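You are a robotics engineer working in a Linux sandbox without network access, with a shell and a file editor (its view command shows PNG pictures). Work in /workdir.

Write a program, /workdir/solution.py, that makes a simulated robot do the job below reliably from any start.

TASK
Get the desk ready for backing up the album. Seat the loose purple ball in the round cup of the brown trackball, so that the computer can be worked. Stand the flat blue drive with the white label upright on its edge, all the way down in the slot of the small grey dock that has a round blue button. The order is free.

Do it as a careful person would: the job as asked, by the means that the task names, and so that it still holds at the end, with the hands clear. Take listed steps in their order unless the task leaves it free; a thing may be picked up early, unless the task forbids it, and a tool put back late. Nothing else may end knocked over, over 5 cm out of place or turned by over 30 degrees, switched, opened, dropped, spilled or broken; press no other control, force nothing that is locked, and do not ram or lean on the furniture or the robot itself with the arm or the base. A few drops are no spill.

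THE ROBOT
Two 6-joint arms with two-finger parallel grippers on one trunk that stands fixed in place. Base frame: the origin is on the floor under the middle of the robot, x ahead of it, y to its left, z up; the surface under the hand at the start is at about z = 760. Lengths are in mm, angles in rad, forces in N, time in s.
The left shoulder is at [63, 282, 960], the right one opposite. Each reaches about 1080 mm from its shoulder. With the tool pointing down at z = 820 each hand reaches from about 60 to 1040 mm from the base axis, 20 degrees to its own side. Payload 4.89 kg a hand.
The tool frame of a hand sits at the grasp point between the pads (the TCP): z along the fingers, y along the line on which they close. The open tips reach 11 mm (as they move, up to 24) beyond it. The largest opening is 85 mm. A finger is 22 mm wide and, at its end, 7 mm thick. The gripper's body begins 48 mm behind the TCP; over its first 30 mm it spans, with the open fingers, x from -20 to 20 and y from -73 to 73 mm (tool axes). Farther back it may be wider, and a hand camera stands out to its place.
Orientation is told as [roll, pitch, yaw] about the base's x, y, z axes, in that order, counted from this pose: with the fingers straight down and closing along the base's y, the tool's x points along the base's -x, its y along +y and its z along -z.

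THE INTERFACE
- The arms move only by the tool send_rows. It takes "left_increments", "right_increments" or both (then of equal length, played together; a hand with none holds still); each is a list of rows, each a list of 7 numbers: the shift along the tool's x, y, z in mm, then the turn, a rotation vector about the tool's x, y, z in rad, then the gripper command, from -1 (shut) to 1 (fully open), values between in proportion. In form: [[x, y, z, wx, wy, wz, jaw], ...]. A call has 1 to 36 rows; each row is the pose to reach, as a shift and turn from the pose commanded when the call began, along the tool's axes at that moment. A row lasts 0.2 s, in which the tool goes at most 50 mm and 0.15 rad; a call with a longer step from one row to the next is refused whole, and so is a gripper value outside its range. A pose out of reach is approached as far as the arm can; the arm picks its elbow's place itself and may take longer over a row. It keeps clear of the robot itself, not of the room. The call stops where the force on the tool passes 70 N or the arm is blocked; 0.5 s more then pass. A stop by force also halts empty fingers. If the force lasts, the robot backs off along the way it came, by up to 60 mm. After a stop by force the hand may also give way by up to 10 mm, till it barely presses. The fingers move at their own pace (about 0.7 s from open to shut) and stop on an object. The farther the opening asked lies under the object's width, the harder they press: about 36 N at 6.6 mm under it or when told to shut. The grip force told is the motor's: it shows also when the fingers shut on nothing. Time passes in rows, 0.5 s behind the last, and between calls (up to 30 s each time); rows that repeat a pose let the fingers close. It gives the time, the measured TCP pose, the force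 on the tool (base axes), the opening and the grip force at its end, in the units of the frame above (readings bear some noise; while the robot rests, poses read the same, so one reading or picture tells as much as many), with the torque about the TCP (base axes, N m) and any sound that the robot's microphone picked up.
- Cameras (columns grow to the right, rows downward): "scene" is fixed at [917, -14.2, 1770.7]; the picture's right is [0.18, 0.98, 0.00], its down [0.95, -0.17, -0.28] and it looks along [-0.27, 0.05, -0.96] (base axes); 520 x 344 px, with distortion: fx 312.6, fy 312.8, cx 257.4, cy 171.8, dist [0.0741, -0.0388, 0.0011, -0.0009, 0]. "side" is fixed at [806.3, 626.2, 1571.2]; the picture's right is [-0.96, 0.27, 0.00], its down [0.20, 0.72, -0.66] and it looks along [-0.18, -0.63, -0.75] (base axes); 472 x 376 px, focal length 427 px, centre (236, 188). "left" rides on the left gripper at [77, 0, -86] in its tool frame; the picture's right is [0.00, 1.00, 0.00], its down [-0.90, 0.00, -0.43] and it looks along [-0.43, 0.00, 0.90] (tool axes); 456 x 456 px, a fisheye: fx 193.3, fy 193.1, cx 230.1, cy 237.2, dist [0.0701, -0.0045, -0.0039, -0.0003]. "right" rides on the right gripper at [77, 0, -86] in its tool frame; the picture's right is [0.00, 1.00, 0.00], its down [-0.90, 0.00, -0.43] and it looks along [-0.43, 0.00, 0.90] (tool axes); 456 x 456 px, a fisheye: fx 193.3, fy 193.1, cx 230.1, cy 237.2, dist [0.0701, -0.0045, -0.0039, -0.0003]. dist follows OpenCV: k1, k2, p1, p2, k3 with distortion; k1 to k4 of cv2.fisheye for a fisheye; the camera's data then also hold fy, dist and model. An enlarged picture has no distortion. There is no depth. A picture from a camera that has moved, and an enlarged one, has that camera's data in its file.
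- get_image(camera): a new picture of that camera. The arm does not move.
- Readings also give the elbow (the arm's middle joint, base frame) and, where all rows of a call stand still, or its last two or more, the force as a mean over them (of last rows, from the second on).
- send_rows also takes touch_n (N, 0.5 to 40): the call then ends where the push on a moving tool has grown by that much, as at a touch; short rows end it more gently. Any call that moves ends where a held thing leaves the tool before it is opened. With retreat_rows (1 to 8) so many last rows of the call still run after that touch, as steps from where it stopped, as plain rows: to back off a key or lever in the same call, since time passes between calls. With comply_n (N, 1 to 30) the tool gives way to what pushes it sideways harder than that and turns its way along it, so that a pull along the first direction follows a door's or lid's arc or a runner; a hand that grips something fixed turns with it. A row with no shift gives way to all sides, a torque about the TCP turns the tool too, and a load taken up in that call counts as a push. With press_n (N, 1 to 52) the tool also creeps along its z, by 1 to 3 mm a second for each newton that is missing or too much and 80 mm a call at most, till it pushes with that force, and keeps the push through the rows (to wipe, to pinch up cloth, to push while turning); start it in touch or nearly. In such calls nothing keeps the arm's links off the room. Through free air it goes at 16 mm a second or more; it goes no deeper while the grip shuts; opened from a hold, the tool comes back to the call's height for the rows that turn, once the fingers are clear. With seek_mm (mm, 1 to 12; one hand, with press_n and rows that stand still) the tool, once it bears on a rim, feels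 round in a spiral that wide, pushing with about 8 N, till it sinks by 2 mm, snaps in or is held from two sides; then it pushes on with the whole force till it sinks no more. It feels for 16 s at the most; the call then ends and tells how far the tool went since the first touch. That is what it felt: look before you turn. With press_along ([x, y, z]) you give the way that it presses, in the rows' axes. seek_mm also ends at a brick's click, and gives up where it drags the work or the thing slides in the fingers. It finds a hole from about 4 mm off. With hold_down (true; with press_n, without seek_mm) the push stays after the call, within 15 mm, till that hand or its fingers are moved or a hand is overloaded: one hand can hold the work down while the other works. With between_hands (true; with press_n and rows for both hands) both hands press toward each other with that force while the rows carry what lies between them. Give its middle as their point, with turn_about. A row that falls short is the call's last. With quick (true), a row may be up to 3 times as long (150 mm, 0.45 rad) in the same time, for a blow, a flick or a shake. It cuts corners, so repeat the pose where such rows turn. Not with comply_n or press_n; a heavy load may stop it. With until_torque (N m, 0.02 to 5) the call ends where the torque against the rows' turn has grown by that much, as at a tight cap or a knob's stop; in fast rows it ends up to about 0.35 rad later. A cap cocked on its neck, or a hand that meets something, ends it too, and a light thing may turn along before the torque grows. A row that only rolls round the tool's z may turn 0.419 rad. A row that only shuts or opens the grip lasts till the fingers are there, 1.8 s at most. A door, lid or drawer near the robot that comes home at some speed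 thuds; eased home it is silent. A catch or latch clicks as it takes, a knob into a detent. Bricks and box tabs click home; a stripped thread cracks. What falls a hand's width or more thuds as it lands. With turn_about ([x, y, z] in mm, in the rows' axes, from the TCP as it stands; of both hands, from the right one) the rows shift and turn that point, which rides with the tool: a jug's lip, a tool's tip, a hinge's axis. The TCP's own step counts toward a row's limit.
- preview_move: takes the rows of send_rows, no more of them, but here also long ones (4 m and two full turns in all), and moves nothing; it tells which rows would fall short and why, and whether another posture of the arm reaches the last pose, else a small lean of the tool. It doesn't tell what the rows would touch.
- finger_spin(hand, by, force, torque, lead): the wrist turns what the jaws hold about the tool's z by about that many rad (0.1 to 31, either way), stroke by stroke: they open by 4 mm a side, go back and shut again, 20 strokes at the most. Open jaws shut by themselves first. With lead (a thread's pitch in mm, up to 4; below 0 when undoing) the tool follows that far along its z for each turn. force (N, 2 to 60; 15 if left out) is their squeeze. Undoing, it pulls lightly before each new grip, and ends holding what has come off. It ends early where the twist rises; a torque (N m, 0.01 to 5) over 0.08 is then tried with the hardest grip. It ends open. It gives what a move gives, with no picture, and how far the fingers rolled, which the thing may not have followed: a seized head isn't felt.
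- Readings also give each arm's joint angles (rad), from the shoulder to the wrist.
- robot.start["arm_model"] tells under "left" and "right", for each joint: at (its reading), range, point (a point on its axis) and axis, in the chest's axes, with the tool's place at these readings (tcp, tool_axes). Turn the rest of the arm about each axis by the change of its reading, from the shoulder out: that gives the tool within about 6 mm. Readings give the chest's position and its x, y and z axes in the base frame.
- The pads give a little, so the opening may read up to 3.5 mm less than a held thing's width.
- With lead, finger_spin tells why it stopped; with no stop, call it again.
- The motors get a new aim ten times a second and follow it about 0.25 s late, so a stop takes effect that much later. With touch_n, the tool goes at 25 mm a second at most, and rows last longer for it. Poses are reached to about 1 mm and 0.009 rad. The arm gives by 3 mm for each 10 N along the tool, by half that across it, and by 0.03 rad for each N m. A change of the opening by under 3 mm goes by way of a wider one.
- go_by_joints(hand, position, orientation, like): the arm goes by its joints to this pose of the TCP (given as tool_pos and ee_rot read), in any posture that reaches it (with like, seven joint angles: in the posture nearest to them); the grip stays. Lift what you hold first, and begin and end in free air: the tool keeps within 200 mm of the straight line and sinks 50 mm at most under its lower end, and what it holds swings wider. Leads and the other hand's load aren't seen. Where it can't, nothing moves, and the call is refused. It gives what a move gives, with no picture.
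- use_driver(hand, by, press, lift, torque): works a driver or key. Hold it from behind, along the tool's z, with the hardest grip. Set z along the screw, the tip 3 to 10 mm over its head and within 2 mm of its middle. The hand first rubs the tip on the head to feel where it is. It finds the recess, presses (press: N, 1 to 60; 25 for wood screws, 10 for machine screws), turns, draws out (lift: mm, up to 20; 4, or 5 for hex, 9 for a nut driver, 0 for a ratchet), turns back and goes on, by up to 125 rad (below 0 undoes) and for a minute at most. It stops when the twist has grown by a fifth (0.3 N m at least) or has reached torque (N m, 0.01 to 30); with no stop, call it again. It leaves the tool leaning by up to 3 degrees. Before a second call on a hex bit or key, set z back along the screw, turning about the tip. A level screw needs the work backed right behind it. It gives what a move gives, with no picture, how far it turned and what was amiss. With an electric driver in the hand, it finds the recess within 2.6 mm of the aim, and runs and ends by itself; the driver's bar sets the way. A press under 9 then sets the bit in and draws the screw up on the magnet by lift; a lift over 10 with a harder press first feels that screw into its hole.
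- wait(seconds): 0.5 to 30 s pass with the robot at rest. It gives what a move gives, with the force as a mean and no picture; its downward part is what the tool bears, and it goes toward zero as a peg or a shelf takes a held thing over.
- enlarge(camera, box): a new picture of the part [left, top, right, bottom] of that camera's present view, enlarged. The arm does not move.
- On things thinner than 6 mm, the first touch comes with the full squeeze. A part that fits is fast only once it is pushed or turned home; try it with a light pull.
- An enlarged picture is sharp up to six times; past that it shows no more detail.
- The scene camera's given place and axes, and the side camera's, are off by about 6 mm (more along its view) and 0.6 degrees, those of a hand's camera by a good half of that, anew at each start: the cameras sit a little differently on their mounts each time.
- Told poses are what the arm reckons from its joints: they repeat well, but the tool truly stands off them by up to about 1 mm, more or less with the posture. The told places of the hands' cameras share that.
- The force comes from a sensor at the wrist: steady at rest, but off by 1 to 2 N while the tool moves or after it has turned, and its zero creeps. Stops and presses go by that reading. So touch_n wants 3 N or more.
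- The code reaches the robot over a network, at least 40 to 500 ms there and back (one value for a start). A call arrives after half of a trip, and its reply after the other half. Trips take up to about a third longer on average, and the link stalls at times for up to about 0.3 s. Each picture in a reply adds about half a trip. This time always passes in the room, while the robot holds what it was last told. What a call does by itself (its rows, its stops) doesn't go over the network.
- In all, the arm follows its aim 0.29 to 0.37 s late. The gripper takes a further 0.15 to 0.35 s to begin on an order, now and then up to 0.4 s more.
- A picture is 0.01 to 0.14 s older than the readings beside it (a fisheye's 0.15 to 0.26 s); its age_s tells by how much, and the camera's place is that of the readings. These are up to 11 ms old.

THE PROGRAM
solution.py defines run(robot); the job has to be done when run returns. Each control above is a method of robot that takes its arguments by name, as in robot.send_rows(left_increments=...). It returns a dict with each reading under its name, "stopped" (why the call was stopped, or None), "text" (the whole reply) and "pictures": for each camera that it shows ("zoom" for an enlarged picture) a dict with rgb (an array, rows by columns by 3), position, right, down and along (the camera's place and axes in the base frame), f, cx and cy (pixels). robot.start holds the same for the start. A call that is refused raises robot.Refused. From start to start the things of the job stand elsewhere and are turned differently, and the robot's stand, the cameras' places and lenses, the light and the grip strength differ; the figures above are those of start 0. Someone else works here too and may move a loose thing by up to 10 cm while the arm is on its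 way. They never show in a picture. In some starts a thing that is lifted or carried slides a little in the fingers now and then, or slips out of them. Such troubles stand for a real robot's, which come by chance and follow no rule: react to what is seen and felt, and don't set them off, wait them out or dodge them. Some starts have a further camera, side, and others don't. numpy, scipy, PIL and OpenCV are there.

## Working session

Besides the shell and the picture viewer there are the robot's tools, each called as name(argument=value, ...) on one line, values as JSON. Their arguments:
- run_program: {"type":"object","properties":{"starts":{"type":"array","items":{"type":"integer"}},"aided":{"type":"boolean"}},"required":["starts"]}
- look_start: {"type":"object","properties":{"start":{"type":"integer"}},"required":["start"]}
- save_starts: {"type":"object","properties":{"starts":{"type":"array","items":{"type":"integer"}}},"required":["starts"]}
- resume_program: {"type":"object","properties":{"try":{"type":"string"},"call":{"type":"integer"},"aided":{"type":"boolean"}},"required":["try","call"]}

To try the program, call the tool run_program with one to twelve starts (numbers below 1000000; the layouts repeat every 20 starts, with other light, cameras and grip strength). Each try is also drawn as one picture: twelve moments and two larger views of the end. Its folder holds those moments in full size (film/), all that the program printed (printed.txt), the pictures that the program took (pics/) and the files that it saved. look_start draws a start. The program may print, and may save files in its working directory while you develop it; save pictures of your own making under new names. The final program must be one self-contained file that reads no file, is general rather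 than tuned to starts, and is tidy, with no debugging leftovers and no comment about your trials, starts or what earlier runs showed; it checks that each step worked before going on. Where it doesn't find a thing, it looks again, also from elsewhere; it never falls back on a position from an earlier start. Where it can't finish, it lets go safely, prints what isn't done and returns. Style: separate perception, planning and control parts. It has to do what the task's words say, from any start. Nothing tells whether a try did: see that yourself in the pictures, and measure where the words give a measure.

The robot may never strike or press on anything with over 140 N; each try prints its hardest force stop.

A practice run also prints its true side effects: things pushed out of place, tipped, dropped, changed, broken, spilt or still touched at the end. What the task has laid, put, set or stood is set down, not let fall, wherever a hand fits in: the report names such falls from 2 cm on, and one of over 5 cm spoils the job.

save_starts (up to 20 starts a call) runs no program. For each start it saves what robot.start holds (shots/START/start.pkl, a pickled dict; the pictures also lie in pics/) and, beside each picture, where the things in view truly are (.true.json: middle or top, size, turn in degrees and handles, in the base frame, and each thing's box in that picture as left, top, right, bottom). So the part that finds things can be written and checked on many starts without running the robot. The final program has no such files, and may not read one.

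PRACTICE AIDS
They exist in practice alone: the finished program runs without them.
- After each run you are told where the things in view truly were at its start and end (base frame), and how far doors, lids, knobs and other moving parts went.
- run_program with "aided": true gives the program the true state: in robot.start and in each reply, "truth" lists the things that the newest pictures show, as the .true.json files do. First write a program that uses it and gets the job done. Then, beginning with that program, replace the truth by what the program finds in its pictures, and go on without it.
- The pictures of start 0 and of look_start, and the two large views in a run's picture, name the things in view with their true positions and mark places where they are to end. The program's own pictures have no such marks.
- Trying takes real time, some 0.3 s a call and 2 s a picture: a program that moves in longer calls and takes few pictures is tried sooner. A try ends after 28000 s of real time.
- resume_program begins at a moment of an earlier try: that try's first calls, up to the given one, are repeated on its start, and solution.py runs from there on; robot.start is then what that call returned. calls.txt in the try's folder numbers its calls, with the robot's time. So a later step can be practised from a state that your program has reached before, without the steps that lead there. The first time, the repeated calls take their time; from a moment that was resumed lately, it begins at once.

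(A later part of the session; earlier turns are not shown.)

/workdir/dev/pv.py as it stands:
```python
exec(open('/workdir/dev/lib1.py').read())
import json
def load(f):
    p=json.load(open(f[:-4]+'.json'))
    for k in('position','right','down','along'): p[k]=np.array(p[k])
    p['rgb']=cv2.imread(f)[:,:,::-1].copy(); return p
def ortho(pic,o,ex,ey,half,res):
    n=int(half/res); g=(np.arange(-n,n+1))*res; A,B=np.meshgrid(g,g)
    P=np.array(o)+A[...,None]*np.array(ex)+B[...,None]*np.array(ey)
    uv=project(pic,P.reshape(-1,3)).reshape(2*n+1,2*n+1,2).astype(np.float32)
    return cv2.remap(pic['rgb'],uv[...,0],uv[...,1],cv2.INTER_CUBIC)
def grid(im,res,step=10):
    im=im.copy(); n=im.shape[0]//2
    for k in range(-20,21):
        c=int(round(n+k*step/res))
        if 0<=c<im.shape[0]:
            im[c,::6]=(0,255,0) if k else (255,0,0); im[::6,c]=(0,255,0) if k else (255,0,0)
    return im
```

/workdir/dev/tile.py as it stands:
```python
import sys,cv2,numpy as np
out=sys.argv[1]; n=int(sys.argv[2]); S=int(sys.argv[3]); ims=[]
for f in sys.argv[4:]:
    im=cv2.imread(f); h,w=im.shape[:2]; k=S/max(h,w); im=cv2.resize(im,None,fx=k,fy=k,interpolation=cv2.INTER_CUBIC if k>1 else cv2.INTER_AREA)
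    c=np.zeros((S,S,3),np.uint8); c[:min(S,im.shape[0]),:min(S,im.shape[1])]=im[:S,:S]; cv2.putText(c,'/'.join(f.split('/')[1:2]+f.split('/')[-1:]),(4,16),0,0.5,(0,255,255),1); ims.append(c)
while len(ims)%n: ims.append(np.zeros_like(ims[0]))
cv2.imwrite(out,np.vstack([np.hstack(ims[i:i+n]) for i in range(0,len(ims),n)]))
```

run_program(starts=[20,21,22,23,24,25,26,27,28,29], aided=true)

```text
start 20: the program ran to its end; ended at 41 s after 22 calls; force stops 0; side effects: none; picture: runs/004_start20/film.png
truly, at the start (base frame, mm): trackball ball middle [653.0, 322.0, 787.0], turned -81.0 degrees; trackball cup top [803.0, 255.0, 768.0], turned -90.0 degrees; backup drive middle [975.0, 14.0, 765.0], turned 42.0 degrees; drive dock bay top [816.0, -210.0, 773.0], turned -90.0 degrees; cassette lid middle [552.0, -222.0, 815.0], turned to 0.3 degrees (shut 0.0, open 100.0); tape eject key middle [501.0, -274.0, 815.0], turned to -0.0 degrees (shut 0.0, open 12.0); cassette player middle [562.0, -222.0, 787.0], turned -90.0 degrees; tape play key middle [458.0, -222.0, 810.0], slid to -0.0 (shut 0.0, open 3.0); tape stop key middle [458.0, -266.0, 810.0], slid to -0.0 (shut 0.0, open 3.0); tape rewind key middle [458.0, -178.0, 810.0], slid to -0.0 (shut 0.0, open 3.0); copy button middle [774.0, -182.0, 808.0], slid to -0.0 (shut 0.0, open 2.0); main click button middle [757.0, 283.0, 776.0], slid to -0.0 (shut 0.0, open 1.0); menu click button middle [760.0, 221.0, 776.0], slid to -0.0 (shut 0.0, open 1.0); cassette middle [610.0, -40.0, 766.0], turned -102.0 degrees; drive dock middle [800.0, -210.0, 783.0], turned -90.0 degrees; cassette middle [490.0, -30.0, 766.0], turned -83.0 degrees
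truly, at the end (base frame, mm): trackball ball middle [653.0, 322.0, 787.0], turned -81.0 degrees; trackball cup top [803.0, 255.0, 768.0], turned -90.0 degrees; backup drive middle [975.0, 14.0, 765.0], turned 42.0 degrees; drive dock bay top [816.0, -210.0, 773.0], turned -90.0 degrees; main click button middle [757.0, 283.0, 776.0], slid to -0.0 (shut 0.0, open 1.0); menu click button middle [760.0, 221.0, 776.0], slid to -0.0 (shut 0.0, open 1.0); trackball middle [798.0, 252.0, 776.0], turned -88.0 degrees; trackpad click plate middle [836.0, 415.0, 768.0], slid to -0.0 (shut 0.0, open 1.0); trackpad middle [838.0, 415.0, 765.0], turned -90.0 degrees; keypad enter key middle [788.0, 512.0, 767.0], slid to -0.0 (shut 0.0, open 1.0); tape stop key middle [458.0, -266.0, 810.0], slid to -0.0 (shut 0.0, open 3.0); keypad tab key middle [806.0, 513.0, 767.0], slid to -0.0 (shut 0.0, open 1.0); keypad full-stop key middle [788.0, 531.0, 767.0], slid to -0.0 (shut 0.0, open 1.0); tape eject key middle [501.0, -274.0, 815.0], turned to -0.0 degrees (shut 0.0, open 12.0); keypad equals key middle [825.0, 513.0, 768.0], slid to -0.0 (shut 0.0, open 1.0); tape play key middle [458.0, -222.0, 810.0], slid to -0.0 (shut 0.0, open 3.0)
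truly, parts that move: cassette lid turns from 0 (shut) to 100 (open) degrees: 0.3 at the start, 0.3 to 0.3 on the way, 0.3 at the end; tape eject key turns from 0 (shut) to 12 (open) degrees: -0 at the start, -0 to -0 on the way, -0 at the end; tape play key slides from 0 (shut) to 3 (open) mm: -0 at the start, -0 to -0 on the way, -0 at the end; tape stop key slides from 0 (shut) to 3 (open) mm: -0 at the start, -0 to -0 on the way, -0 at the end; tape rewind key slides from 0 (shut) to 3 (open) mm: -0 at the start, -0 to -0 on the way, -0 at the end; copy button slides from 0 (shut) to 2 (open) mm: -0 at the start, -0 to -0 on the way, -0 at the end; main click button slides from 0 (shut) to 1 (open) mm: -0 at the start, -0 to -0 on the way, -0 at the end; menu click button slides from 0 (shut) to 1 (open) mm: -0 at the start, -0 to -0 on the way, -0 at the end

start 21: the program ran to its end; ended at 40 s after 22 calls; force stops 0; side effects: none; picture: runs/004_start21/film.png
truly, at the start (base frame, mm): trackball ball middle [627.0, 319.0, 787.0], turned -17.0 degrees; trackball cup top [853.0, 305.0, 768.0], turned -90.0 degrees; backup drive middle [966.0, 85.0, 765.0], turned -90.0 degrees; drive dock bay top [866.0, -160.0, 773.0], turned -90.0 degrees; cassette lid middle [602.0, -172.0, 815.0], turned to 0.3 degrees (shut 0.0, open 100.0); tape eject key middle [551.0, -224.0, 815.0], turned to -0.0 degrees (shut 0.0, open 12.0); tape rewind key middle [508.0, -128.0, 810.0], slid to -0.0 (shut 0.0, open 3.0); tape play key middle [508.0, -172.0, 810.0], slid to -0.0 (shut 0.0, open 3.0); cassette player middle [612.0, -172.0, 787.0], turned -90.0 degrees; tape stop key middle [508.0, -216.0, 810.0], slid to -0.0 (shut 0.0, open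 3.0); cassette middle [660.0, 10.0, 766.0], turned -102.0 degrees; copy button middle [824.0, -132.0, 808.0], slid to -0.0 (shut 0.0, open 2.0); cassette middle [540.0, 20.0, 766.0], turned -83.0 degrees; main click button middle [807.0, 333.0, 776.0], slid to -0.0 (shut 0.0, open 1.0); menu click button middle [810.0, 271.0, 776.0], slid to -0.0 (shut 0.0, open 1.0); drive dock middle [850.0, -160.0, 783.0], turned -90.0 degrees
truly, at the end (base frame, mm): trackball ball middle [627.0, 319.0, 787.0], turned -17.0 degrees; trackball cup top [853.0, 305.0, 768.0], turned -90.0 degrees; backup drive middle [966.0, 85.0, 765.0], turned -90.0 degrees; drive dock bay top [866.0, -160.0, 773.0], turned -90.0 degrees; main click button middle [807.0, 333.0, 776.0], slid to -0.0 (shut 0.0, open 1.0); menu click button middle [810.0, 271.0, 776.0], slid to -0.0 (shut 0.0, open 1.0); trackball middle [848.0, 302.0, 776.0], turned -88.0 degrees; tape stop key middle [508.0, -216.0, 810.0], slid to -0.0 (shut 0.0, open 3.0); tape eject key middle [551.0, -224.0, 815.0], turned to -0.0 degrees (shut 0.0, open 12.0); trackpad click plate middle [886.0, 465.0, 768.0], slid to -0.0 (shut 0.0, open 1.0); tape play key middle [508.0, -172.0, 810.0], slid to -0.0 (shut 0.0, open 3.0); trackpad middle [888.0, 465.0, 765.0], turned -90.0 degrees; tape rewind key middle [508.0, -128.0, 810.0], slid to -0.0 (shut 0.0, open 3.0); keypad enter key middle [838.0, 562.0, 767.0], slid to -0.0 (shut 0.0, open 1.0); cassette middle [660.0, 10.0, 766.0], turned -102.0 degrees; cassette middle [540.0, 20.0, 766.0], turned -83.0 degrees
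truly, parts that move: cassette lid turns from 0 (shut) to 100 (open) degrees: 0.3 at the start, 0.3 to 0.3 on the way, 0.3 at the end; tape eject key turns from 0 (shut) to 12 (open) degrees: -0 at the start, -0 to -0 on the way, -0 at the end; tape rewind key slides from 0 (shut) to 3 (open) mm: -0 at the start, -0 to -0 on the way, -0 at the end; tape play key slides from 0 (shut) to 3 (open) mm: -0 at the start, -0 to -0 on the way, -0 at the end; tape stop key slides from 0 (shut) to 3 (open) mm: -0 at the start, -0 to -0 on the way, -0 at the end; copy button slides from 0 (shut) to 2 (open) mm: -0 at the start, -0 to -0 on the way, -0 at the end; main click button slides from 0 (shut) to 1 (open) mm: -0 at the start, -0 to -0 on the way, -0 at the end; menu click button slides from 0 (shut) to 1 (open) mm: -0 at the start, -0 to -0 on the way, -0 at the end
short right t 7.7 p [ 798.3 -124.3  894.3] err [-1.5 -0.8 -2.1] [-0.008  0.009 -0.003] f [-11.5   8.4  -1. ] tq [-1.15 -1.55 -0.5 ] gap 85.3 0.1 q7 -1.738 []

start 22: the program ran to its end; ended at 45 s after 22 calls; force stops 0; side effects: none; picture: runs/004_start22/film.png
truly, at the start (base frame, mm): trackball ball middle [684.0, 238.0, 787.0], turned 98.0 degrees; trackball cup top [853.0, 205.0, 768.0], turned -90.0 degrees; backup drive middle [906.0, 10.0, 765.0], turned -22.0 degrees; drive dock bay top [866.0, -260.0, 773.0], turned -90.0 degrees; cassette lid middle [602.0, -272.0, 815.0], turned to 0.3 degrees (shut 0.0, open 100.0); cassette player middle [612.0, -272.0, 787.0], turned -90.0 degrees; copy button middle [824.0, -232.0, 808.0], slid to -0.0 (shut 0.0, open 2.0); tape rewind key middle [508.0, -228.0, 810.0], slid to -0.0 (shut 0.0, open 3.0); tape eject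 key middle [551.0, -324.0, 815.0], turned to -0.0 degrees (shut 0.0, open 12.0); cassette middle [660.0, -90.0, 766.0], turned -102.0 degrees; keypad enter key middle [838.0, 462.0, 767.0], slid to -0.0 (shut 0.0, open 1.0); tape play key middle [508.0, -272.0, 810.0], slid to -0.0 (shut 0.0, open 3.0); keypad full-stop key middle [838.0, 481.0, 767.0], slid to -0.0 (shut 0.0, open 1.0); keypad tab key middle [856.0, 463.0, 767.0], slid to -0.0 (shut 0.0, open 1.0); drive dock middle [850.0, -260.0, 783.0], turned -90.0 degrees; keypad three key middle [856.0, 481.0, 767.0], slid to -0.0 (shut 0.0, open 1.0)
truly, at the end (base frame, mm): trackball ball middle [684.0, 238.0, 787.0], turned 98.0 degrees; trackball cup top [853.0, 205.0, 768.0], turned -90.0 degrees; backup drive middle [906.0, 10.0, 765.0], turned -22.0 degrees; drive dock bay top [866.0, -260.0, 773.0], turned -90.0 degrees; main click button middle [807.0, 233.0, 776.0], slid to -0.0 (shut 0.0, open 1.0); menu click button middle [810.0, 171.0, 776.0], slid to -0.0 (shut 0.0, open 1.0); trackball middle [848.0, 202.0, 776.0], turned -88.0 degrees; trackpad click plate middle [886.0, 365.0, 768.0], slid to -0.0 (shut 0.0, open 1.0); trackpad middle [888.0, 365.0, 765.0], turned -90.0 degrees; tape stop key middle [508.0, -316.0, 810.0], slid to -0.0 (shut 0.0, open 3.0); tape play key middle [508.0, -272.0, 810.0], slid to -0.0 (shut 0.0, open 3.0); tape rewind key middle [508.0, -228.0, 810.0], slid to -0.0 (shut 0.0, open 3.0); tape eject key middle [551.0, -324.0, 815.0], turned to -0.0 degrees (shut 0.0, open 12.0); keypad enter key middle [838.0, 462.0, 767.0], slid to -0.0 (shut 0.0, open 1.0); keypad tab key middle [856.0, 463.0, 767.0], slid to -0.0 (shut 0.0, open 1.0); keypad full-stop key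 middle [838.0, 481.0, 767.0], slid to -0.0 (shut 0.0, open 1.0)
truly, parts that move: cassette lid turns from 0 (shut) to 100 (open) degrees: 0.3 at the start, 0.3 to 0.3 on the way, 0.3 at the end; copy button slides from 0 (shut) to 2 (open) mm: -0 at the start, -0 to -0 on the way, -0 at the end; tape rewind key slides from 0 (shut) to 3 (open) mm: -0 at the start, -0 to -0 on the way, -0 at the end; tape eject key turns from 0 (shut) to 12 (open) degrees: -0 at the start, -0 to -0 on the way, -0 at the end; keypad enter key slides from 0 (shut) to 1 (open) mm: -0 at the start, -0 to -0 on the way, -0 at the end; tape play key slides from 0 (shut) to 3 (open) mm: -0 at the start, -0 to -0 on the way, -0 at the end; keypad full-stop key slides from 0 (shut) to 1 (open) mm: -0 at the start, -0 to -0 on the way, -0 at the end; keypad tab key slides from 0 (shut) to 1 (open) mm: -0 at the start, -0 to -0 on the way, -0 at the end
short right t 8.7 p [ 803.9 -218.2  894.4] err [-0.8 -0.6 -2. ] [-0.003  0.004 -0.001] f [-0.6  0.  -2.9] tq [-0.11 -0.15 -0.06] gap 85.3 0.1 q7 -1.738 []

start 23: the program ran to its end; ended at 51 s after 22 calls; force stops 0; side effects: none; picture: runs/004_start23/film.png
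truly, at the start (base frame, mm): trackball ball middle [502.0, 273.0, 787.0], turned -114.0 degrees; trackball cup top [803.0, 305.0, 768.0], turned -90.0 degrees; backup drive middle [972.0, 19.0, 765.0], turned 100.0 degrees; drive dock bay top [816.0, -160.0, 773.0], turned -90.0 degrees; cassette lid middle [552.0, -172.0, 815.0], turned to 0.3 degrees (shut 0.0, open 100.0); tape rewind key middle [458.0, -128.0, 810.0], slid to -0.0 (shut 0.0, open 3.0); tape play key middle [458.0, -172.0, 810.0], slid to -0.0 (shut 0.0, open 3.0); tape eject key middle [501.0, -224.0, 815.0], turned to -0.0 degrees (shut 0.0, open 12.0); cassette player middle [562.0, -172.0, 787.0], turned -90.0 degrees; tape stop key middle [458.0, -216.0, 810.0], slid to -0.0 (shut 0.0, open 3.0); cassette middle [610.0, 10.0, 766.0], turned -102.0 degrees; cassette middle [490.0, 20.0, 766.0], turned -83.0 degrees; drive dock middle [800.0, -160.0, 783.0], turned -90.0 degrees; main click button middle [757.0, 333.0, 776.0], slid to -0.0 (shut 0.0, open 1.0); menu click button middle [760.0, 271.0, 776.0], slid to -0.0 (shut 0.0, open 1.0); player lead middle [803.0, -247.0, 766.0]
truly, at the end (base frame, mm): trackball ball middle [502.0, 273.0, 787.0], turned -114.0 degrees; trackball cup top [803.0, 305.0, 768.0], turned -90.0 degrees; backup drive middle [972.0, 19.0, 765.0], turned 100.0 degrees; drive dock bay top [816.0, -160.0, 773.0], turned -90.0 degrees; menu click button middle [760.0, 271.0, 776.0], slid to -0.0 (shut 0.0, open 1.0); main click button middle [757.0, 333.0, 776.0], slid to -0.0 (shut 0.0, open 1.0); tape stop key middle [458.0, -216.0, 810.0], slid to -0.0 (shut 0.0, open 3.0); tape eject key middle [501.0, -224.0, 815.0], turned to -0.0 degrees (shut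 0.0, open 12.0); cassette middle [490.0, 20.0, 766.0], turned -83.0 degrees; tape play key middle [458.0, -172.0, 810.0], slid to -0.0 (shut 0.0, open 3.0); cassette middle [610.0, 10.0, 766.0], turned -102.0 degrees; trackball middle [798.0, 302.0, 776.0], turned -88.0 degrees; tape rewind key middle [458.0, -128.0, 810.0], slid to -0.0 (shut 0.0, open 3.0); cassette lid middle [552.0, -172.0, 815.0], turned to 0.3 degrees (shut 0.0, open 100.0); cassette player middle [562.0, -172.0, 787.0], turned -90.0 degrees; trackpad click plate middle [836.0, 465.0, 768.0], slid to -0.0 (shut 0.0, open 1.0)
truly, parts that move: cassette lid turns from 0 (shut) to 100 (open) degrees: 0.3 at the start, 0.3 to 0.3 on the way, 0.3 at the end; tape rewind key slides from 0 (shut) to 3 (open) mm: -0 at the start, -0 to -0 on the way, -0 at the end; tape play key slides from 0 (shut) to 3 (open) mm: -0 at the start, -0 to -0 on the way, -0 at the end; tape eject key turns from 0 (shut) to 12 (open) degrees: -0 at the start, -0 to -0 on the way, -0 at the end; tape stop key slides from 0 (shut) to 3 (open) mm: -0 at the start, -0 to -0 on the way, -0 at the end; main click button slides from 0 (shut) to 1 (open) mm: -0 at the start, -0 to -0 on the way, -0 at the end; menu click button slides from 0 (shut) to 1 (open) mm: -0 at the start, -0 to -0 on the way, -0 at the end; copy button slides from 0 (shut) to 2 (open) mm: -0 at the start, -0 to -0 on the way, -0 at the end
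short right t 9.1 p [ 750.  -125.1  894.5] err [ 0.5 -1.1 -1.9] [-0.004  0.005  0.002] f [2.5 0.5 0.3] tq [-0.04  0.33 -0.05] gap 85.1 0.1 q7 -1.74 []

start 24: the program ran to its end; ended at 46 s after 22 calls; force stops 0; side effects: none; picture: runs/004_start24/film.png
truly, at the start (base frame, mm): trackball ball middle [506.0, 328.0, 787.0], turned -120.0 degrees; trackball cup top [853.0, 255.0, 768.0], turned -90.0 degrees; backup drive middle [875.0, -29.0, 765.0], turned 88.0 degrees; drive dock bay top [866.0, -210.0, 773.0], turned -90.0 degrees; tape rewind key middle [508.0, -178.0, 810.0], slid to -0.0 (shut 0.0, open 3.0); tape play key middle [508.0, -222.0, 810.0], slid to -0.0 (shut 0.0, open 3.0); cassette lid middle [602.0, -222.0, 815.0], turned to 0.3 degrees (shut 0.0, open 100.0); tape eject key middle [551.0, -274.0, 815.0], turned to -0.0 degrees (shut 0.0, open 12.0); tape stop key middle [508.0, -266.0, 810.0], slid to -0.0 (shut 0.0, open 3.0); cassette player middle [612.0, -222.0, 787.0], turned -90.0 degrees; cassette middle [540.0, -30.0, 766.0], turned -83.0 degrees; cassette middle [660.0, -40.0, 766.0], turned -102.0 degrees; main click button middle [807.0, 283.0, 776.0], slid to -0.0 (shut 0.0, open 1.0); menu click button middle [810.0, 221.0, 776.0], slid to -0.0 (shut 0.0, open 1.0); copy button middle [824.0, -182.0, 808.0], slid to -0.0 (shut 0.0, open 2.0); trackball middle [848.0, 252.0, 776.0], turned -88.0 degrees
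truly, at the end (base frame, mm): trackball ball middle [506.0, 328.0, 787.0], turned -120.0 degrees; trackball cup top [853.0, 255.0, 768.0], turned -90.0 degrees; backup drive middle [875.0, -29.0, 765.0], turned 88.0 degrees; drive dock bay top [866.0, -210.0, 773.0], turned -90.0 degrees; tape stop key middle [508.0, -266.0, 810.0], slid to -0.0 (shut 0.0, open 3.0); tape play key middle [508.0, -222.0, 810.0], slid to -0.0 (shut 0.0, open 3.0); tape eject key middle [551.0, -274.0, 815.0], turned to -0.0 degrees (shut 0.0, open 12.0); main click button middle [807.0, 283.0, 776.0], slid to -0.0 (shut 0.0, open 1.0); tape rewind key middle [508.0, -178.0, 810.0], slid to -0.0 (shut 0.0, open 3.0); menu click button middle [810.0, 221.0, 776.0], slid to -0.0 (shut 0.0, open 1.0); cassette lid middle [602.0, -222.0, 815.0], turned to 0.3 degrees (shut 0.0, open 100.0); trackball middle [848.0, 252.0, 776.0], turned -88.0 degrees; cassette player middle [612.0, -222.0, 787.0], turned -90.0 degrees; cassette middle [540.0, -30.0, 766.0], turned -83.0 degrees; trackpad click plate middle [886.0, 415.0, 768.0], slid to -0.0 (shut 0.0, open 1.0); keypad tab key middle [856.0, 513.0, 767.0], slid to -0.0 (shut 0.0, open 1.0)
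truly, parts that move: tape rewind key slides from 0 (shut) to 3 (open) mm: -0 at the start, -0 to -0 on the way, -0 at the end; tape play key slides from 0 (shut) to 3 (open) mm: -0 at the start, -0 to -0 on the way, -0 at the end; cassette lid turns from 0 (shut) to 100 (open) degrees: 0.3 at the start, 0.3 to 0.3 on the way, 0.3 at the end; tape eject key turns from 0 (shut) to 12 (open) degrees: -0 at the start, -0 to -0 on the way, -0 at the end; tape stop key slides from 0 (shut) to 3 (open) mm: -0 at the start, -0 to -0 on the way, -0 at the end; main click button slides from 0 (shut) to 1 (open) mm: -0 at the start, -0 to -0 on the way, -0 at the end; menu click button slides from 0 (shut) to 1 (open) mm: -0 at the start, -0 to -0 on the way, -0 at the end; copy button slides from 0 (shut) to 2 (open) mm: -0 at the start, -0 to -0 on the way, -0 at the end
short left t 44.2 p [525.5 329.8 884.7] err [-0.4 -0.1 -2.3] [-0.002 -0.009 -0.001] f [0.3 0.  0.3] tq [0.01 0.03 0.  ] gap 85.1 0.1 q7 -0.003 []

start 25: the program ran to its end; ended at 42 s after 22 calls; force stops 0; side effects: none; picture: runs/004_start25/film.png
truly, at the start (base frame, mm): trackball ball middle [695.0, 421.0, 787.0], turned 11.0 degrees; trackball cup top [803.0, 255.0, 768.0], turned -90.0 degrees; backup drive middle [965.0, -66.0, 765.0], turned -31.0 degrees; drive dock bay top [816.0, -210.0, 773.0], turned -90.0 degrees; cassette lid middle [552.0, -222.0, 815.0], turned to 0.3 degrees (shut 0.0, open 100.0); tape rewind key middle [458.0, -178.0, 810.0], slid to -0.0 (shut 0.0, open 3.0); tape play key middle [458.0, -222.0, 810.0], slid to -0.0 (shut 0.0, open 3.0); main click button middle [757.0, 283.0, 776.0], slid to -0.0 (shut 0.0, open 1.0); tape eject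 key middle [501.0, -274.0, 815.0], turned to -0.0 degrees (shut 0.0, open 12.0); cassette player middle [562.0, -222.0, 787.0], turned -90.0 degrees; tape stop key middle [458.0, -266.0, 810.0], slid to -0.0 (shut 0.0, open 3.0); cassette middle [610.0, -40.0, 766.0], turned -102.0 degrees; cassette middle [490.0, -30.0, 766.0], turned -83.0 degrees; menu click button middle [760.0, 221.0, 776.0], slid to -0.0 (shut 0.0, open 1.0); trackpad click plate middle [836.0, 415.0, 768.0], slid to -0.0 (shut 0.0, open 1.0); trackball middle [798.0, 252.0, 776.0], turned -88.0 degrees
truly, at the end (base frame, mm): trackball ball middle [695.0, 421.0, 787.0], turned 11.0 degrees; trackball cup top [803.0, 255.0, 768.0], turned -90.0 degrees; backup drive middle [965.0, -66.0, 765.0], turned -31.0 degrees; drive dock bay top [816.0, -210.0, 773.0], turned -90.0 degrees; keypad enter key middle [788.0, 512.0, 767.0], slid to -0.0 (shut 0.0, open 1.0); trackpad click plate middle [836.0, 415.0, 768.0], slid to -0.0 (shut 0.0, open 1.0); keypad tab key middle [806.0, 513.0, 767.0], slid to -0.0 (shut 0.0, open 1.0); keypad full-stop key middle [788.0, 531.0, 767.0], slid to -0.0 (shut 0.0, open 1.0); trackpad middle [838.0, 415.0, 765.0], turned -90.0 degrees; keypad three key middle [806.0, 531.0, 767.0], slid to -0.0 (shut 0.0, open 1.0); keypad equals key middle [825.0, 513.0, 768.0], slid to -0.0 (shut 0.0, open 1.0); main click button middle [757.0, 283.0, 776.0], slid to -0.0 (shut 0.0, open 1.0); keypad six key middle [824.0, 531.0, 768.0], slid to -0.0 (shut 0.0, open 1.0); keypad zero key middle [788.0, 558.0, 767.0], slid to -0.0 (shut 0.0, open 1.0); keypad two key middle [806.0, 549.0, 767.0], slid to -0.0 (shut 0.0, open 1.0); keypad plus key middle [843.0, 513.0,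 769.0], slid to -0.0 (shut 0.0, open 1.0)
truly, parts that move: cassette lid turns from 0 (shut) to 100 (open) degrees: 0.3 at the start, 0.3 to 0.3 on the way, 0.3 at the end; tape rewind key slides from 0 (shut) to 3 (open) mm: -0 at the start, -0 to -0 on the way, -0 at the end; tape play key slides from 0 (shut) to 3 (open) mm: -0 at the start, -0 to -0 on the way, -0 at the end; main click button slides from 0 (shut) to 1 (open) mm: -0 at the start, -0 to -0 on the way, -0 at the end; tape eject key turns from 0 (shut) to 12 (open) degrees: -0 at the start, -0 to -0 on the way, -0 at the end; tape stop key slides from 0 (shut) to 3 (open) mm: -0 at the start, -0 to -0 on the way, -0 at the end; menu click button slides from 0 (shut) to 1 (open) mm: -0 at the start, -0 to -0 on the way, -0 at the end; trackpad click plate slides from 0 (shut) to 1 (open) mm: -0 at the start, -0 to -0 on the way, -0 at the end

start 26: the program ran to its end; ended at 39 s after 22 calls; force stops 0; side effects: none; picture: runs/004_start26/film.png
truly, at the start (base frame, mm): trackball ball middle [514.0, 287.0, 787.0], turned -150.0 degrees; trackball cup top [803.0, 305.0, 768.0], turned -90.0 degrees; backup drive middle [793.0, 23.0, 765.0], turned 72.0 degrees; drive dock bay top [816.0, -160.0, 773.0], turned -90.0 degrees; cassette lid middle [552.0, -172.0, 815.0], turned to 0.3 degrees (shut 0.0, open 100.0); tape rewind key middle [458.0, -128.0, 810.0], slid to -0.0 (shut 0.0, open 3.0); tape play key middle [458.0, -172.0, 810.0], slid to -0.0 (shut 0.0, open 3.0); tape eject key middle [501.0, -224.0, 815.0], turned to -0.0 degrees (shut 0.0, open 12.0); cassette player middle [562.0, -172.0, 787.0], turned -90.0 degrees; tape stop key middle [458.0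, -216.0, 810.0], slid to -0.0 (shut 0.0, open 3.0); cassette middle [610.0, 10.0, 766.0], turned -102.0 degrees; cassette middle [490.0, 20.0, 766.0], turned -83.0 degrees; copy button middle [774.0, -132.0, 808.0], slid to -0.0 (shut 0.0, open 2.0); drive dock middle [800.0, -160.0, 783.0], turned -90.0 degrees; menu click button middle [760.0, 271.0, 776.0], slid to -0.0 (shut 0.0, open 1.0); main click button middle [757.0, 333.0, 776.0], slid to -0.0 (shut 0.0, open 1.0)
truly, at the end (base frame, mm): trackball ball middle [514.0, 287.0, 787.0], turned -150.0 degrees; trackball cup top [803.0, 305.0, 768.0], turned -90.0 degrees; backup drive middle [793.0, 23.0, 765.0], turned 72.0 degrees; drive dock bay top [816.0, -160.0, 773.0], turned -90.0 degrees; menu click button middle [760.0, 271.0, 776.0], slid to -0.0 (shut 0.0, open 1.0); main click button middle [757.0, 333.0, 776.0], slid to -0.0 (shut 0.0, open 1.0); tape stop key middle [458.0, -216.0, 810.0], slid to -0.0 (shut 0.0, open 3.0); tape eject key middle [501.0, -224.0, 815.0], turned to -0.0 degrees (shut 0.0, open 12.0); tape play key middle [458.0, -172.0, 810.0], slid to -0.0 (shut 0.0, open 3.0); cassette middle [490.0, 20.0, 766.0], turned -83.0 degrees; trackball middle [798.0, 302.0, 776.0], turned -88.0 degrees; cassette middle [610.0, 10.0, 766.0], turned -102.0 degrees; tape rewind key middle [458.0, -128.0, 810.0], slid to -0.0 (shut 0.0, open 3.0); cassette lid middle [552.0, -172.0, 815.0], turned to 0.3 degrees (shut 0.0, open 100.0); cassette player middle [562.0, -172.0, 787.0], turned -90.0 degrees; trackpad click plate middle [836.0, 465.0, 768.0], slid to -0.0 (shut 0.0, open 1.0)
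truly, parts that move: cassette lid turns from 0 (shut) to 100 (open) degrees: 0.3 at the start, 0.3 to 0.3 on the way, 0.3 at the end; tape rewind key slides from 0 (shut) to 3 (open) mm: -0 at the start, -0 to -0 on the way, -0 at the end; tape play key slides from 0 (shut) to 3 (open) mm: -0 at the start, -0 to -0 on the way, -0 at the end; tape eject key turns from 0 (shut) to 12 (open) degrees: -0 at the start, -0 to -0 on the way, -0 at the end; tape stop key slides from 0 (shut) to 3 (open) mm: -0 at the start, -0 to -0 on the way, -0 at the end; copy button slides from 0 (shut) to 2 (open) mm: -0 at the start, -0 to -0 on the way, -0 at the end; menu click button slides from 0 (shut) to 1 (open) mm: -0 at the start, -0 to -0 on the way, -0 at the end; main click button slides from 0 (shut) to 1 (open) mm: -0 at the start, -0 to -0 on the way, -0 at the end
short right t 7.0 p [ 748.3 -123.8  894.3] err [-1.2  0.2 -2.1] [-0.007  0.002  0.003] f [-2.8 -2.5 -1.7] tq [ 0.36 -0.35  0.09] gap 85.3 0.1 q7 -1.738 []

start 27: the program ran to its end; ended at 42 s after 22 calls; force stops 0; side effects: none; picture: runs/004_start27/film.png
truly, at the start (base frame, mm): trackball ball middle [492.0, 279.0, 787.0], turned 121.0 degrees; trackball cup top [853.0, 305.0, 768.0], turned -90.0 degrees; backup drive middle [821.0, -3.0, 765.0], turned -8.0 degrees; drive dock bay top [866.0, -160.0, 773.0], turned -90.0 degrees; cassette lid middle [602.0, -172.0, 815.0], turned to 0.3 degrees (shut 0.0, open 100.0); tape eject key middle [551.0, -224.0, 815.0], turned to -0.0 degrees (shut 0.0, open 12.0); tape rewind key middle [508.0, -128.0, 810.0], slid to -0.0 (shut 0.0, open 3.0); tape play key middle [508.0, -172.0, 810.0], slid to -0.0 (shut 0.0,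 open 3.0); cassette player middle [612.0, -172.0, 787.0], turned -90.0 degrees; tape stop key middle [508.0, -216.0, 810.0], slid to -0.0 (shut 0.0, open 3.0); copy button middle [824.0, -132.0, 808.0], slid to -0.0 (shut 0.0, open 2.0); cassette middle [660.0, 10.0, 766.0], turned -102.0 degrees; cassette middle [540.0, 20.0, 766.0], turned -83.0 degrees; drive dock middle [850.0, -160.0, 783.0], turned -90.0 degrees; main click button middle [807.0, 333.0, 776.0], slid to -0.0 (shut 0.0, open 1.0); menu click button middle [810.0, 271.0, 776.0], slid to -0.0 (shut 0.0, open 1.0)
truly, at the end (base frame, mm): trackball ball middle [492.0, 279.0, 787.0], turned 121.0 degrees; trackball cup top [853.0, 305.0, 768.0], turned -90.0 degrees; backup drive middle [821.0, -3.0, 765.0], turned -8.0 degrees; drive dock bay top [866.0, -160.0, 773.0], turned -90.0 degrees; cassette middle [540.0, 20.0, 766.0], turned -83.0 degrees; tape stop key middle [508.0, -216.0, 810.0], slid to -0.0 (shut 0.0, open 3.0); tape eject key middle [551.0, -224.0, 815.0], turned to -0.0 degrees (shut 0.0, open 12.0); tape play key middle [508.0, -172.0, 810.0], slid to -0.0 (shut 0.0, open 3.0); menu click button middle [810.0, 271.0, 776.0], slid to -0.0 (shut 0.0, open 1.0); main click button middle [807.0, 333.0, 776.0], slid to -0.0 (shut 0.0, open 1.0); cassette middle [660.0, 10.0, 766.0], turned -102.0 degrees; tape rewind key middle [508.0, -128.0, 810.0], slid to -0.0 (shut 0.0, open 3.0); cassette lid middle [602.0, -172.0, 815.0], turned to 0.3 degrees (shut 0.0, open 100.0); trackball middle [848.0, 302.0, 776.0], turned -88.0 degrees; cassette player middle [612.0, -172.0, 787.0], turned -90.0 degrees; trackpad click plate middle [886.0, 465.0, 768.0], slid to -0.0 (shut 0.0, open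 1.0)
truly, parts that move: cassette lid turns from 0 (shut) to 100 (open) degrees: 0.3 at the start, 0.3 to 0.3 on the way, 0.3 at the end; tape eject key turns from 0 (shut) to 12 (open) degrees: -0 at the start, -0 to -0 on the way, -0 at the end; tape rewind key slides from 0 (shut) to 3 (open) mm: -0 at the start, -0 to -0 on the way, -0 at the end; tape play key slides from 0 (shut) to 3 (open) mm: -0 at the start, -0 to -0 on the way, -0 at the end; tape stop key slides from 0 (shut) to 3 (open) mm: -0 at the start, -0 to -0 on the way, -0 at the end; copy button slides from 0 (shut) to 2 (open) mm: -0 at the start, -0 to -0 on the way, -0 at the end; main click button slides from 0 (shut) to 1 (open) mm: -0 at the start, -0 to -0 on the way, -0 at the end; menu click button slides from 0 (shut) to 1 (open) mm: -0 at the start, -0 to -0 on the way, -0 at the end

start 28: the program ran to its end; ended at 43 s after 22 calls; force stops 0; side effects: none; picture: runs/004_start28/film.png
truly, at the start (base frame, mm): trackball ball middle [487.0, 203.0, 787.0], turned -30.0 degrees; trackball cup top [803.0, 255.0, 768.0], turned -90.0 degrees; backup drive middle [835.0, 67.0, 765.0], turned 5.0 degrees; drive dock bay top [816.0, -210.0, 773.0], turned -90.0 degrees; cassette lid middle [552.0, -222.0, 815.0], turned to 0.3 degrees (shut 0.0, open 100.0); tape eject key middle [501.0, -274.0, 815.0], turned to -0.0 degrees (shut 0.0, open 12.0); cassette player middle [562.0, -222.0, 787.0], turned -90.0 degrees; copy button middle [774.0, -182.0, 808.0], slid to -0.0 (shut 0.0, open 2.0); tape stop key middle [458.0, -266.0, 810.0], slid to -0.0 (shut 0.0, open 3.0); tape play key middle [458.0, -222.0, 810.0], slid to -0.0 (shut 0.0, open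 3.0); tape rewind key middle [458.0, -178.0, 810.0], slid to -0.0 (shut 0.0, open 3.0); drive dock middle [800.0, -210.0, 783.0], turned -90.0 degrees; main click button middle [757.0, 283.0, 776.0], slid to -0.0 (shut 0.0, open 1.0); player lead middle [803.0, -297.0, 766.0]; menu click button middle [760.0, 221.0, 776.0], slid to -0.0 (shut 0.0, open 1.0); cassette middle [610.0, -40.0, 766.0], turned -102.0 degrees
truly, at the end (base frame, mm): trackball ball middle [487.0, 203.0, 787.0], turned -30.0 degrees; trackball cup top [803.0, 255.0, 768.0], turned -90.0 degrees; backup drive middle [835.0, 67.0, 765.0], turned 5.0 degrees; drive dock bay top [816.0, -210.0, 773.0], turned -90.0 degrees; cassette middle [490.0, -30.0, 766.0], turned -83.0 degrees; tape stop key middle [458.0, -266.0, 810.0], slid to -0.0 (shut 0.0, open 3.0); tape eject key middle [501.0, -274.0, 815.0], turned to -0.0 degrees (shut 0.0, open 12.0); tape play key middle [458.0, -222.0, 810.0], slid to -0.0 (shut 0.0, open 3.0); menu click button middle [760.0, 221.0, 776.0], slid to -0.0 (shut 0.0, open 1.0); main click button middle [757.0, 283.0, 776.0], slid to -0.0 (shut 0.0, open 1.0); cassette middle [610.0, -40.0, 766.0], turned -102.0 degrees; tape rewind key middle [458.0, -178.0, 810.0], slid to -0.0 (shut 0.0, open 3.0); cassette lid middle [552.0, -222.0, 815.0], turned to 0.3 degrees (shut 0.0, open 100.0); trackball middle [798.0, 252.0, 776.0], turned -88.0 degrees; cassette player middle [562.0, -222.0, 787.0], turned -90.0 degrees; trackpad click plate middle [836.0, 415.0, 768.0], slid to -0.0 (shut 0.0, open 1.0)
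truly, parts that move: cassette lid turns from 0 (shut) to 100 (open) degrees: 0.3 at the start, 0.3 to 0.3 on the way, 0.3 at the end; tape eject key turns from 0 (shut) to 12 (open) degrees: -0 at the start, -0 to -0 on the way, -0 at the end; copy button slides from 0 (shut) to 2 (open) mm: -0 at the start, -0 to -0 on the way, -0 at the end; tape stop key slides from 0 (shut) to 3 (open) mm: -0 at the start, -0 to -0 on the way, -0 at the end; tape play key slides from 0 (shut) to 3 (open) mm: -0 at the start, -0 to -0 on the way, -0 at the end; tape rewind key slides from 0 (shut) to 3 (open) mm: -0 at the start, -0 to -0 on the way, -0 at the end; main click button slides from 0 (shut) to 1 (open) mm: -0 at the start, -0 to -0 on the way, -0 at the end; menu click button slides from 0 (shut) to 1 (open) mm: -0 at the start, -0 to -0 on the way, -0 at the end
short right t 7.7 p [ 750.5 -170.3  894.1] err [-1.4  0.5 -2.3] [-0.005  0.003  0.004] f [-0.7  0.5  1.5] tq [-0.12 -0.06  0.01] gap 85.1 0.0 q7 -1.738 []

start 29: the program ran to its end; ended at 43 s after 22 calls; force stops 0; side effects: none; picture: runs/004_start29/film.png
truly, at the start (base frame, mm): trackball ball middle [596.0, 125.0, 787.0], turned -59.0 degrees; trackball cup top [803.0, 205.0, 768.0], turned -90.0 degrees; backup drive middle [910.0, -24.0, 765.0], turned 112.0 degrees; drive dock bay top [816.0, -260.0, 773.0], turned -90.0 degrees; cassette lid middle [552.0, -272.0, 815.0], turned to 0.3 degrees (shut 0.0, open 100.0); tape rewind key middle [458.0, -228.0, 810.0], slid to -0.0 (shut 0.0, open 3.0); tape play key middle [458.0, -272.0, 810.0], slid to -0.0 (shut 0.0, open 3.0); tape eject key middle [501.0, -324.0, 815.0], turned to -0.0 degrees (shut 0.0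, open 12.0); tape stop key middle [458.0, -316.0, 810.0], slid to -0.0 (shut 0.0, open 3.0); cassette player middle [562.0, -272.0, 787.0], turned -90.0 degrees; cassette middle [490.0, -80.0, 766.0], turned -83.0 degrees; cassette middle [610.0, -90.0, 766.0], turned -102.0 degrees; copy button middle [774.0, -232.0, 808.0], slid to -0.0 (shut 0.0, open 2.0); menu click button middle [760.0, 171.0, 776.0], slid to -0.0 (shut 0.0, open 1.0); main click button middle [757.0, 233.0, 776.0], slid to -0.0 (shut 0.0, open 1.0); drive dock middle [800.0, -260.0, 783.0], turned -90.0 degrees
truly, at the end (base frame, mm): trackball ball middle [596.0, 125.0, 787.0], turned -59.0 degrees; trackball cup top [803.0, 205.0, 768.0], turned -90.0 degrees; backup drive middle [910.0, -24.0, 765.0], turned 112.0 degrees; drive dock bay top [816.0, -260.0, 773.0], turned -90.0 degrees; menu click button middle [760.0, 171.0, 776.0], slid to -0.0 (shut 0.0, open 1.0); main click button middle [757.0, 233.0, 776.0], slid to -0.0 (shut 0.0, open 1.0); cassette middle [610.0, -90.0, 766.0], turned -102.0 degrees; trackball middle [798.0, 202.0, 776.0], turned -88.0 degrees; tape stop key middle [458.0, -316.0, 810.0], slid to -0.0 (shut 0.0, open 3.0); tape play key middle [458.0, -272.0, 810.0], slid to -0.0 (shut 0.0, open 3.0); tape eject key middle [501.0, -324.0, 815.0], turned to -0.0 degrees (shut 0.0, open 12.0); cassette middle [490.0, -80.0, 766.0], turned -83.0 degrees; tape rewind key middle [458.0, -228.0, 810.0], slid to -0.0 (shut 0.0, open 3.0); cassette lid middle [552.0, -272.0, 815.0], turned to 0.3 degrees (shut 0.0, open 100.0); cassette player middle [562.0, -272.0, 787.0], turned -90.0 degrees; trackpad click plate middle [836.0, 365.0, 768.0], slid to -0.0 (shut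 0.0, open 1.0)
truly, parts that move: cassette lid turns from 0 (shut) to 100 (open) degrees: 0.3 at the start, 0.3 to 0.3 on the way, 0.3 at the end; tape rewind key slides from 0 (shut) to 3 (open) mm: -0 at the start, -0 to -0 on the way, -0 at the end; tape play key slides from 0 (shut) to 3 (open) mm: -0 at the start, -0 to -0 on the way, -0 at the end; tape eject key turns from 0 (shut) to 12 (open) degrees: -0 at the start, -0 to -0 on the way, -0 at the end; tape stop key slides from 0 (shut) to 3 (open) mm: -0 at the start, -0 to -0 on the way, -0 at the end; copy button slides from 0 (shut) to 2 (open) mm: -0 at the start, -0 to -0 on the way, -0 at the end; menu click button slides from 0 (shut) to 1 (open) mm: -0 at the start, -0 to -0 on the way, -0 at the end; main click button slides from 0 (shut) to 1 (open) mm: -0 at the start, -0 to -0 on the way, -0 at the end
short left t 28.2 p [776.8 253.3 886.3] err [-1.2  1.5 -1.7] [0.001 0.005 0.007] f [-1.   1.8 -1.9] tq [-0.16 -0.25  0.04] gap 85.2 0.1 q7 1.742 []
```

```bash
cd /workdir; cat > dev/q3.py <<'E'
exec(open('/workdir/dev/pv.py').read())
import glob
rows=[];sc=[]
for f in sorted(glob.glob('runs/004_*/data.pkl')):
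    d=pickle.load(open(f,'rb'))
    rows.append(np.hstack([cv2.resize(d[k]['rgb'],(200,200),interpolation=cv2.INTER_AREA) for k in('dock0','dock1','dock2','drive','cup0','cup1','cup2','ball')]))
    o=ortho(d['scene'],[760,100,765],[0,1,0],[1,0,0],500,2.5)[40:-40]
    sc.append((255*(o/255.)**.6).astype(np.uint8))
cv2.imwrite('dev/t.png',np.vstack(rows)[:,:,::-1])
sc+=[sc[0]*0]*2
cv2.imwrite('dev/t2.png',np.vstack([np.hstack(sc[i:i+4]) for i in(0,4,8)])[:,:,::-1])
E
python3 dev/q3.py; python3 dev/tile.py dev/t3.png 3 456 $(for s in 20 22 25; do ls runs/004_start$s/pics/*zoom.png | tail -1; done)
```

```text
(no output)
```

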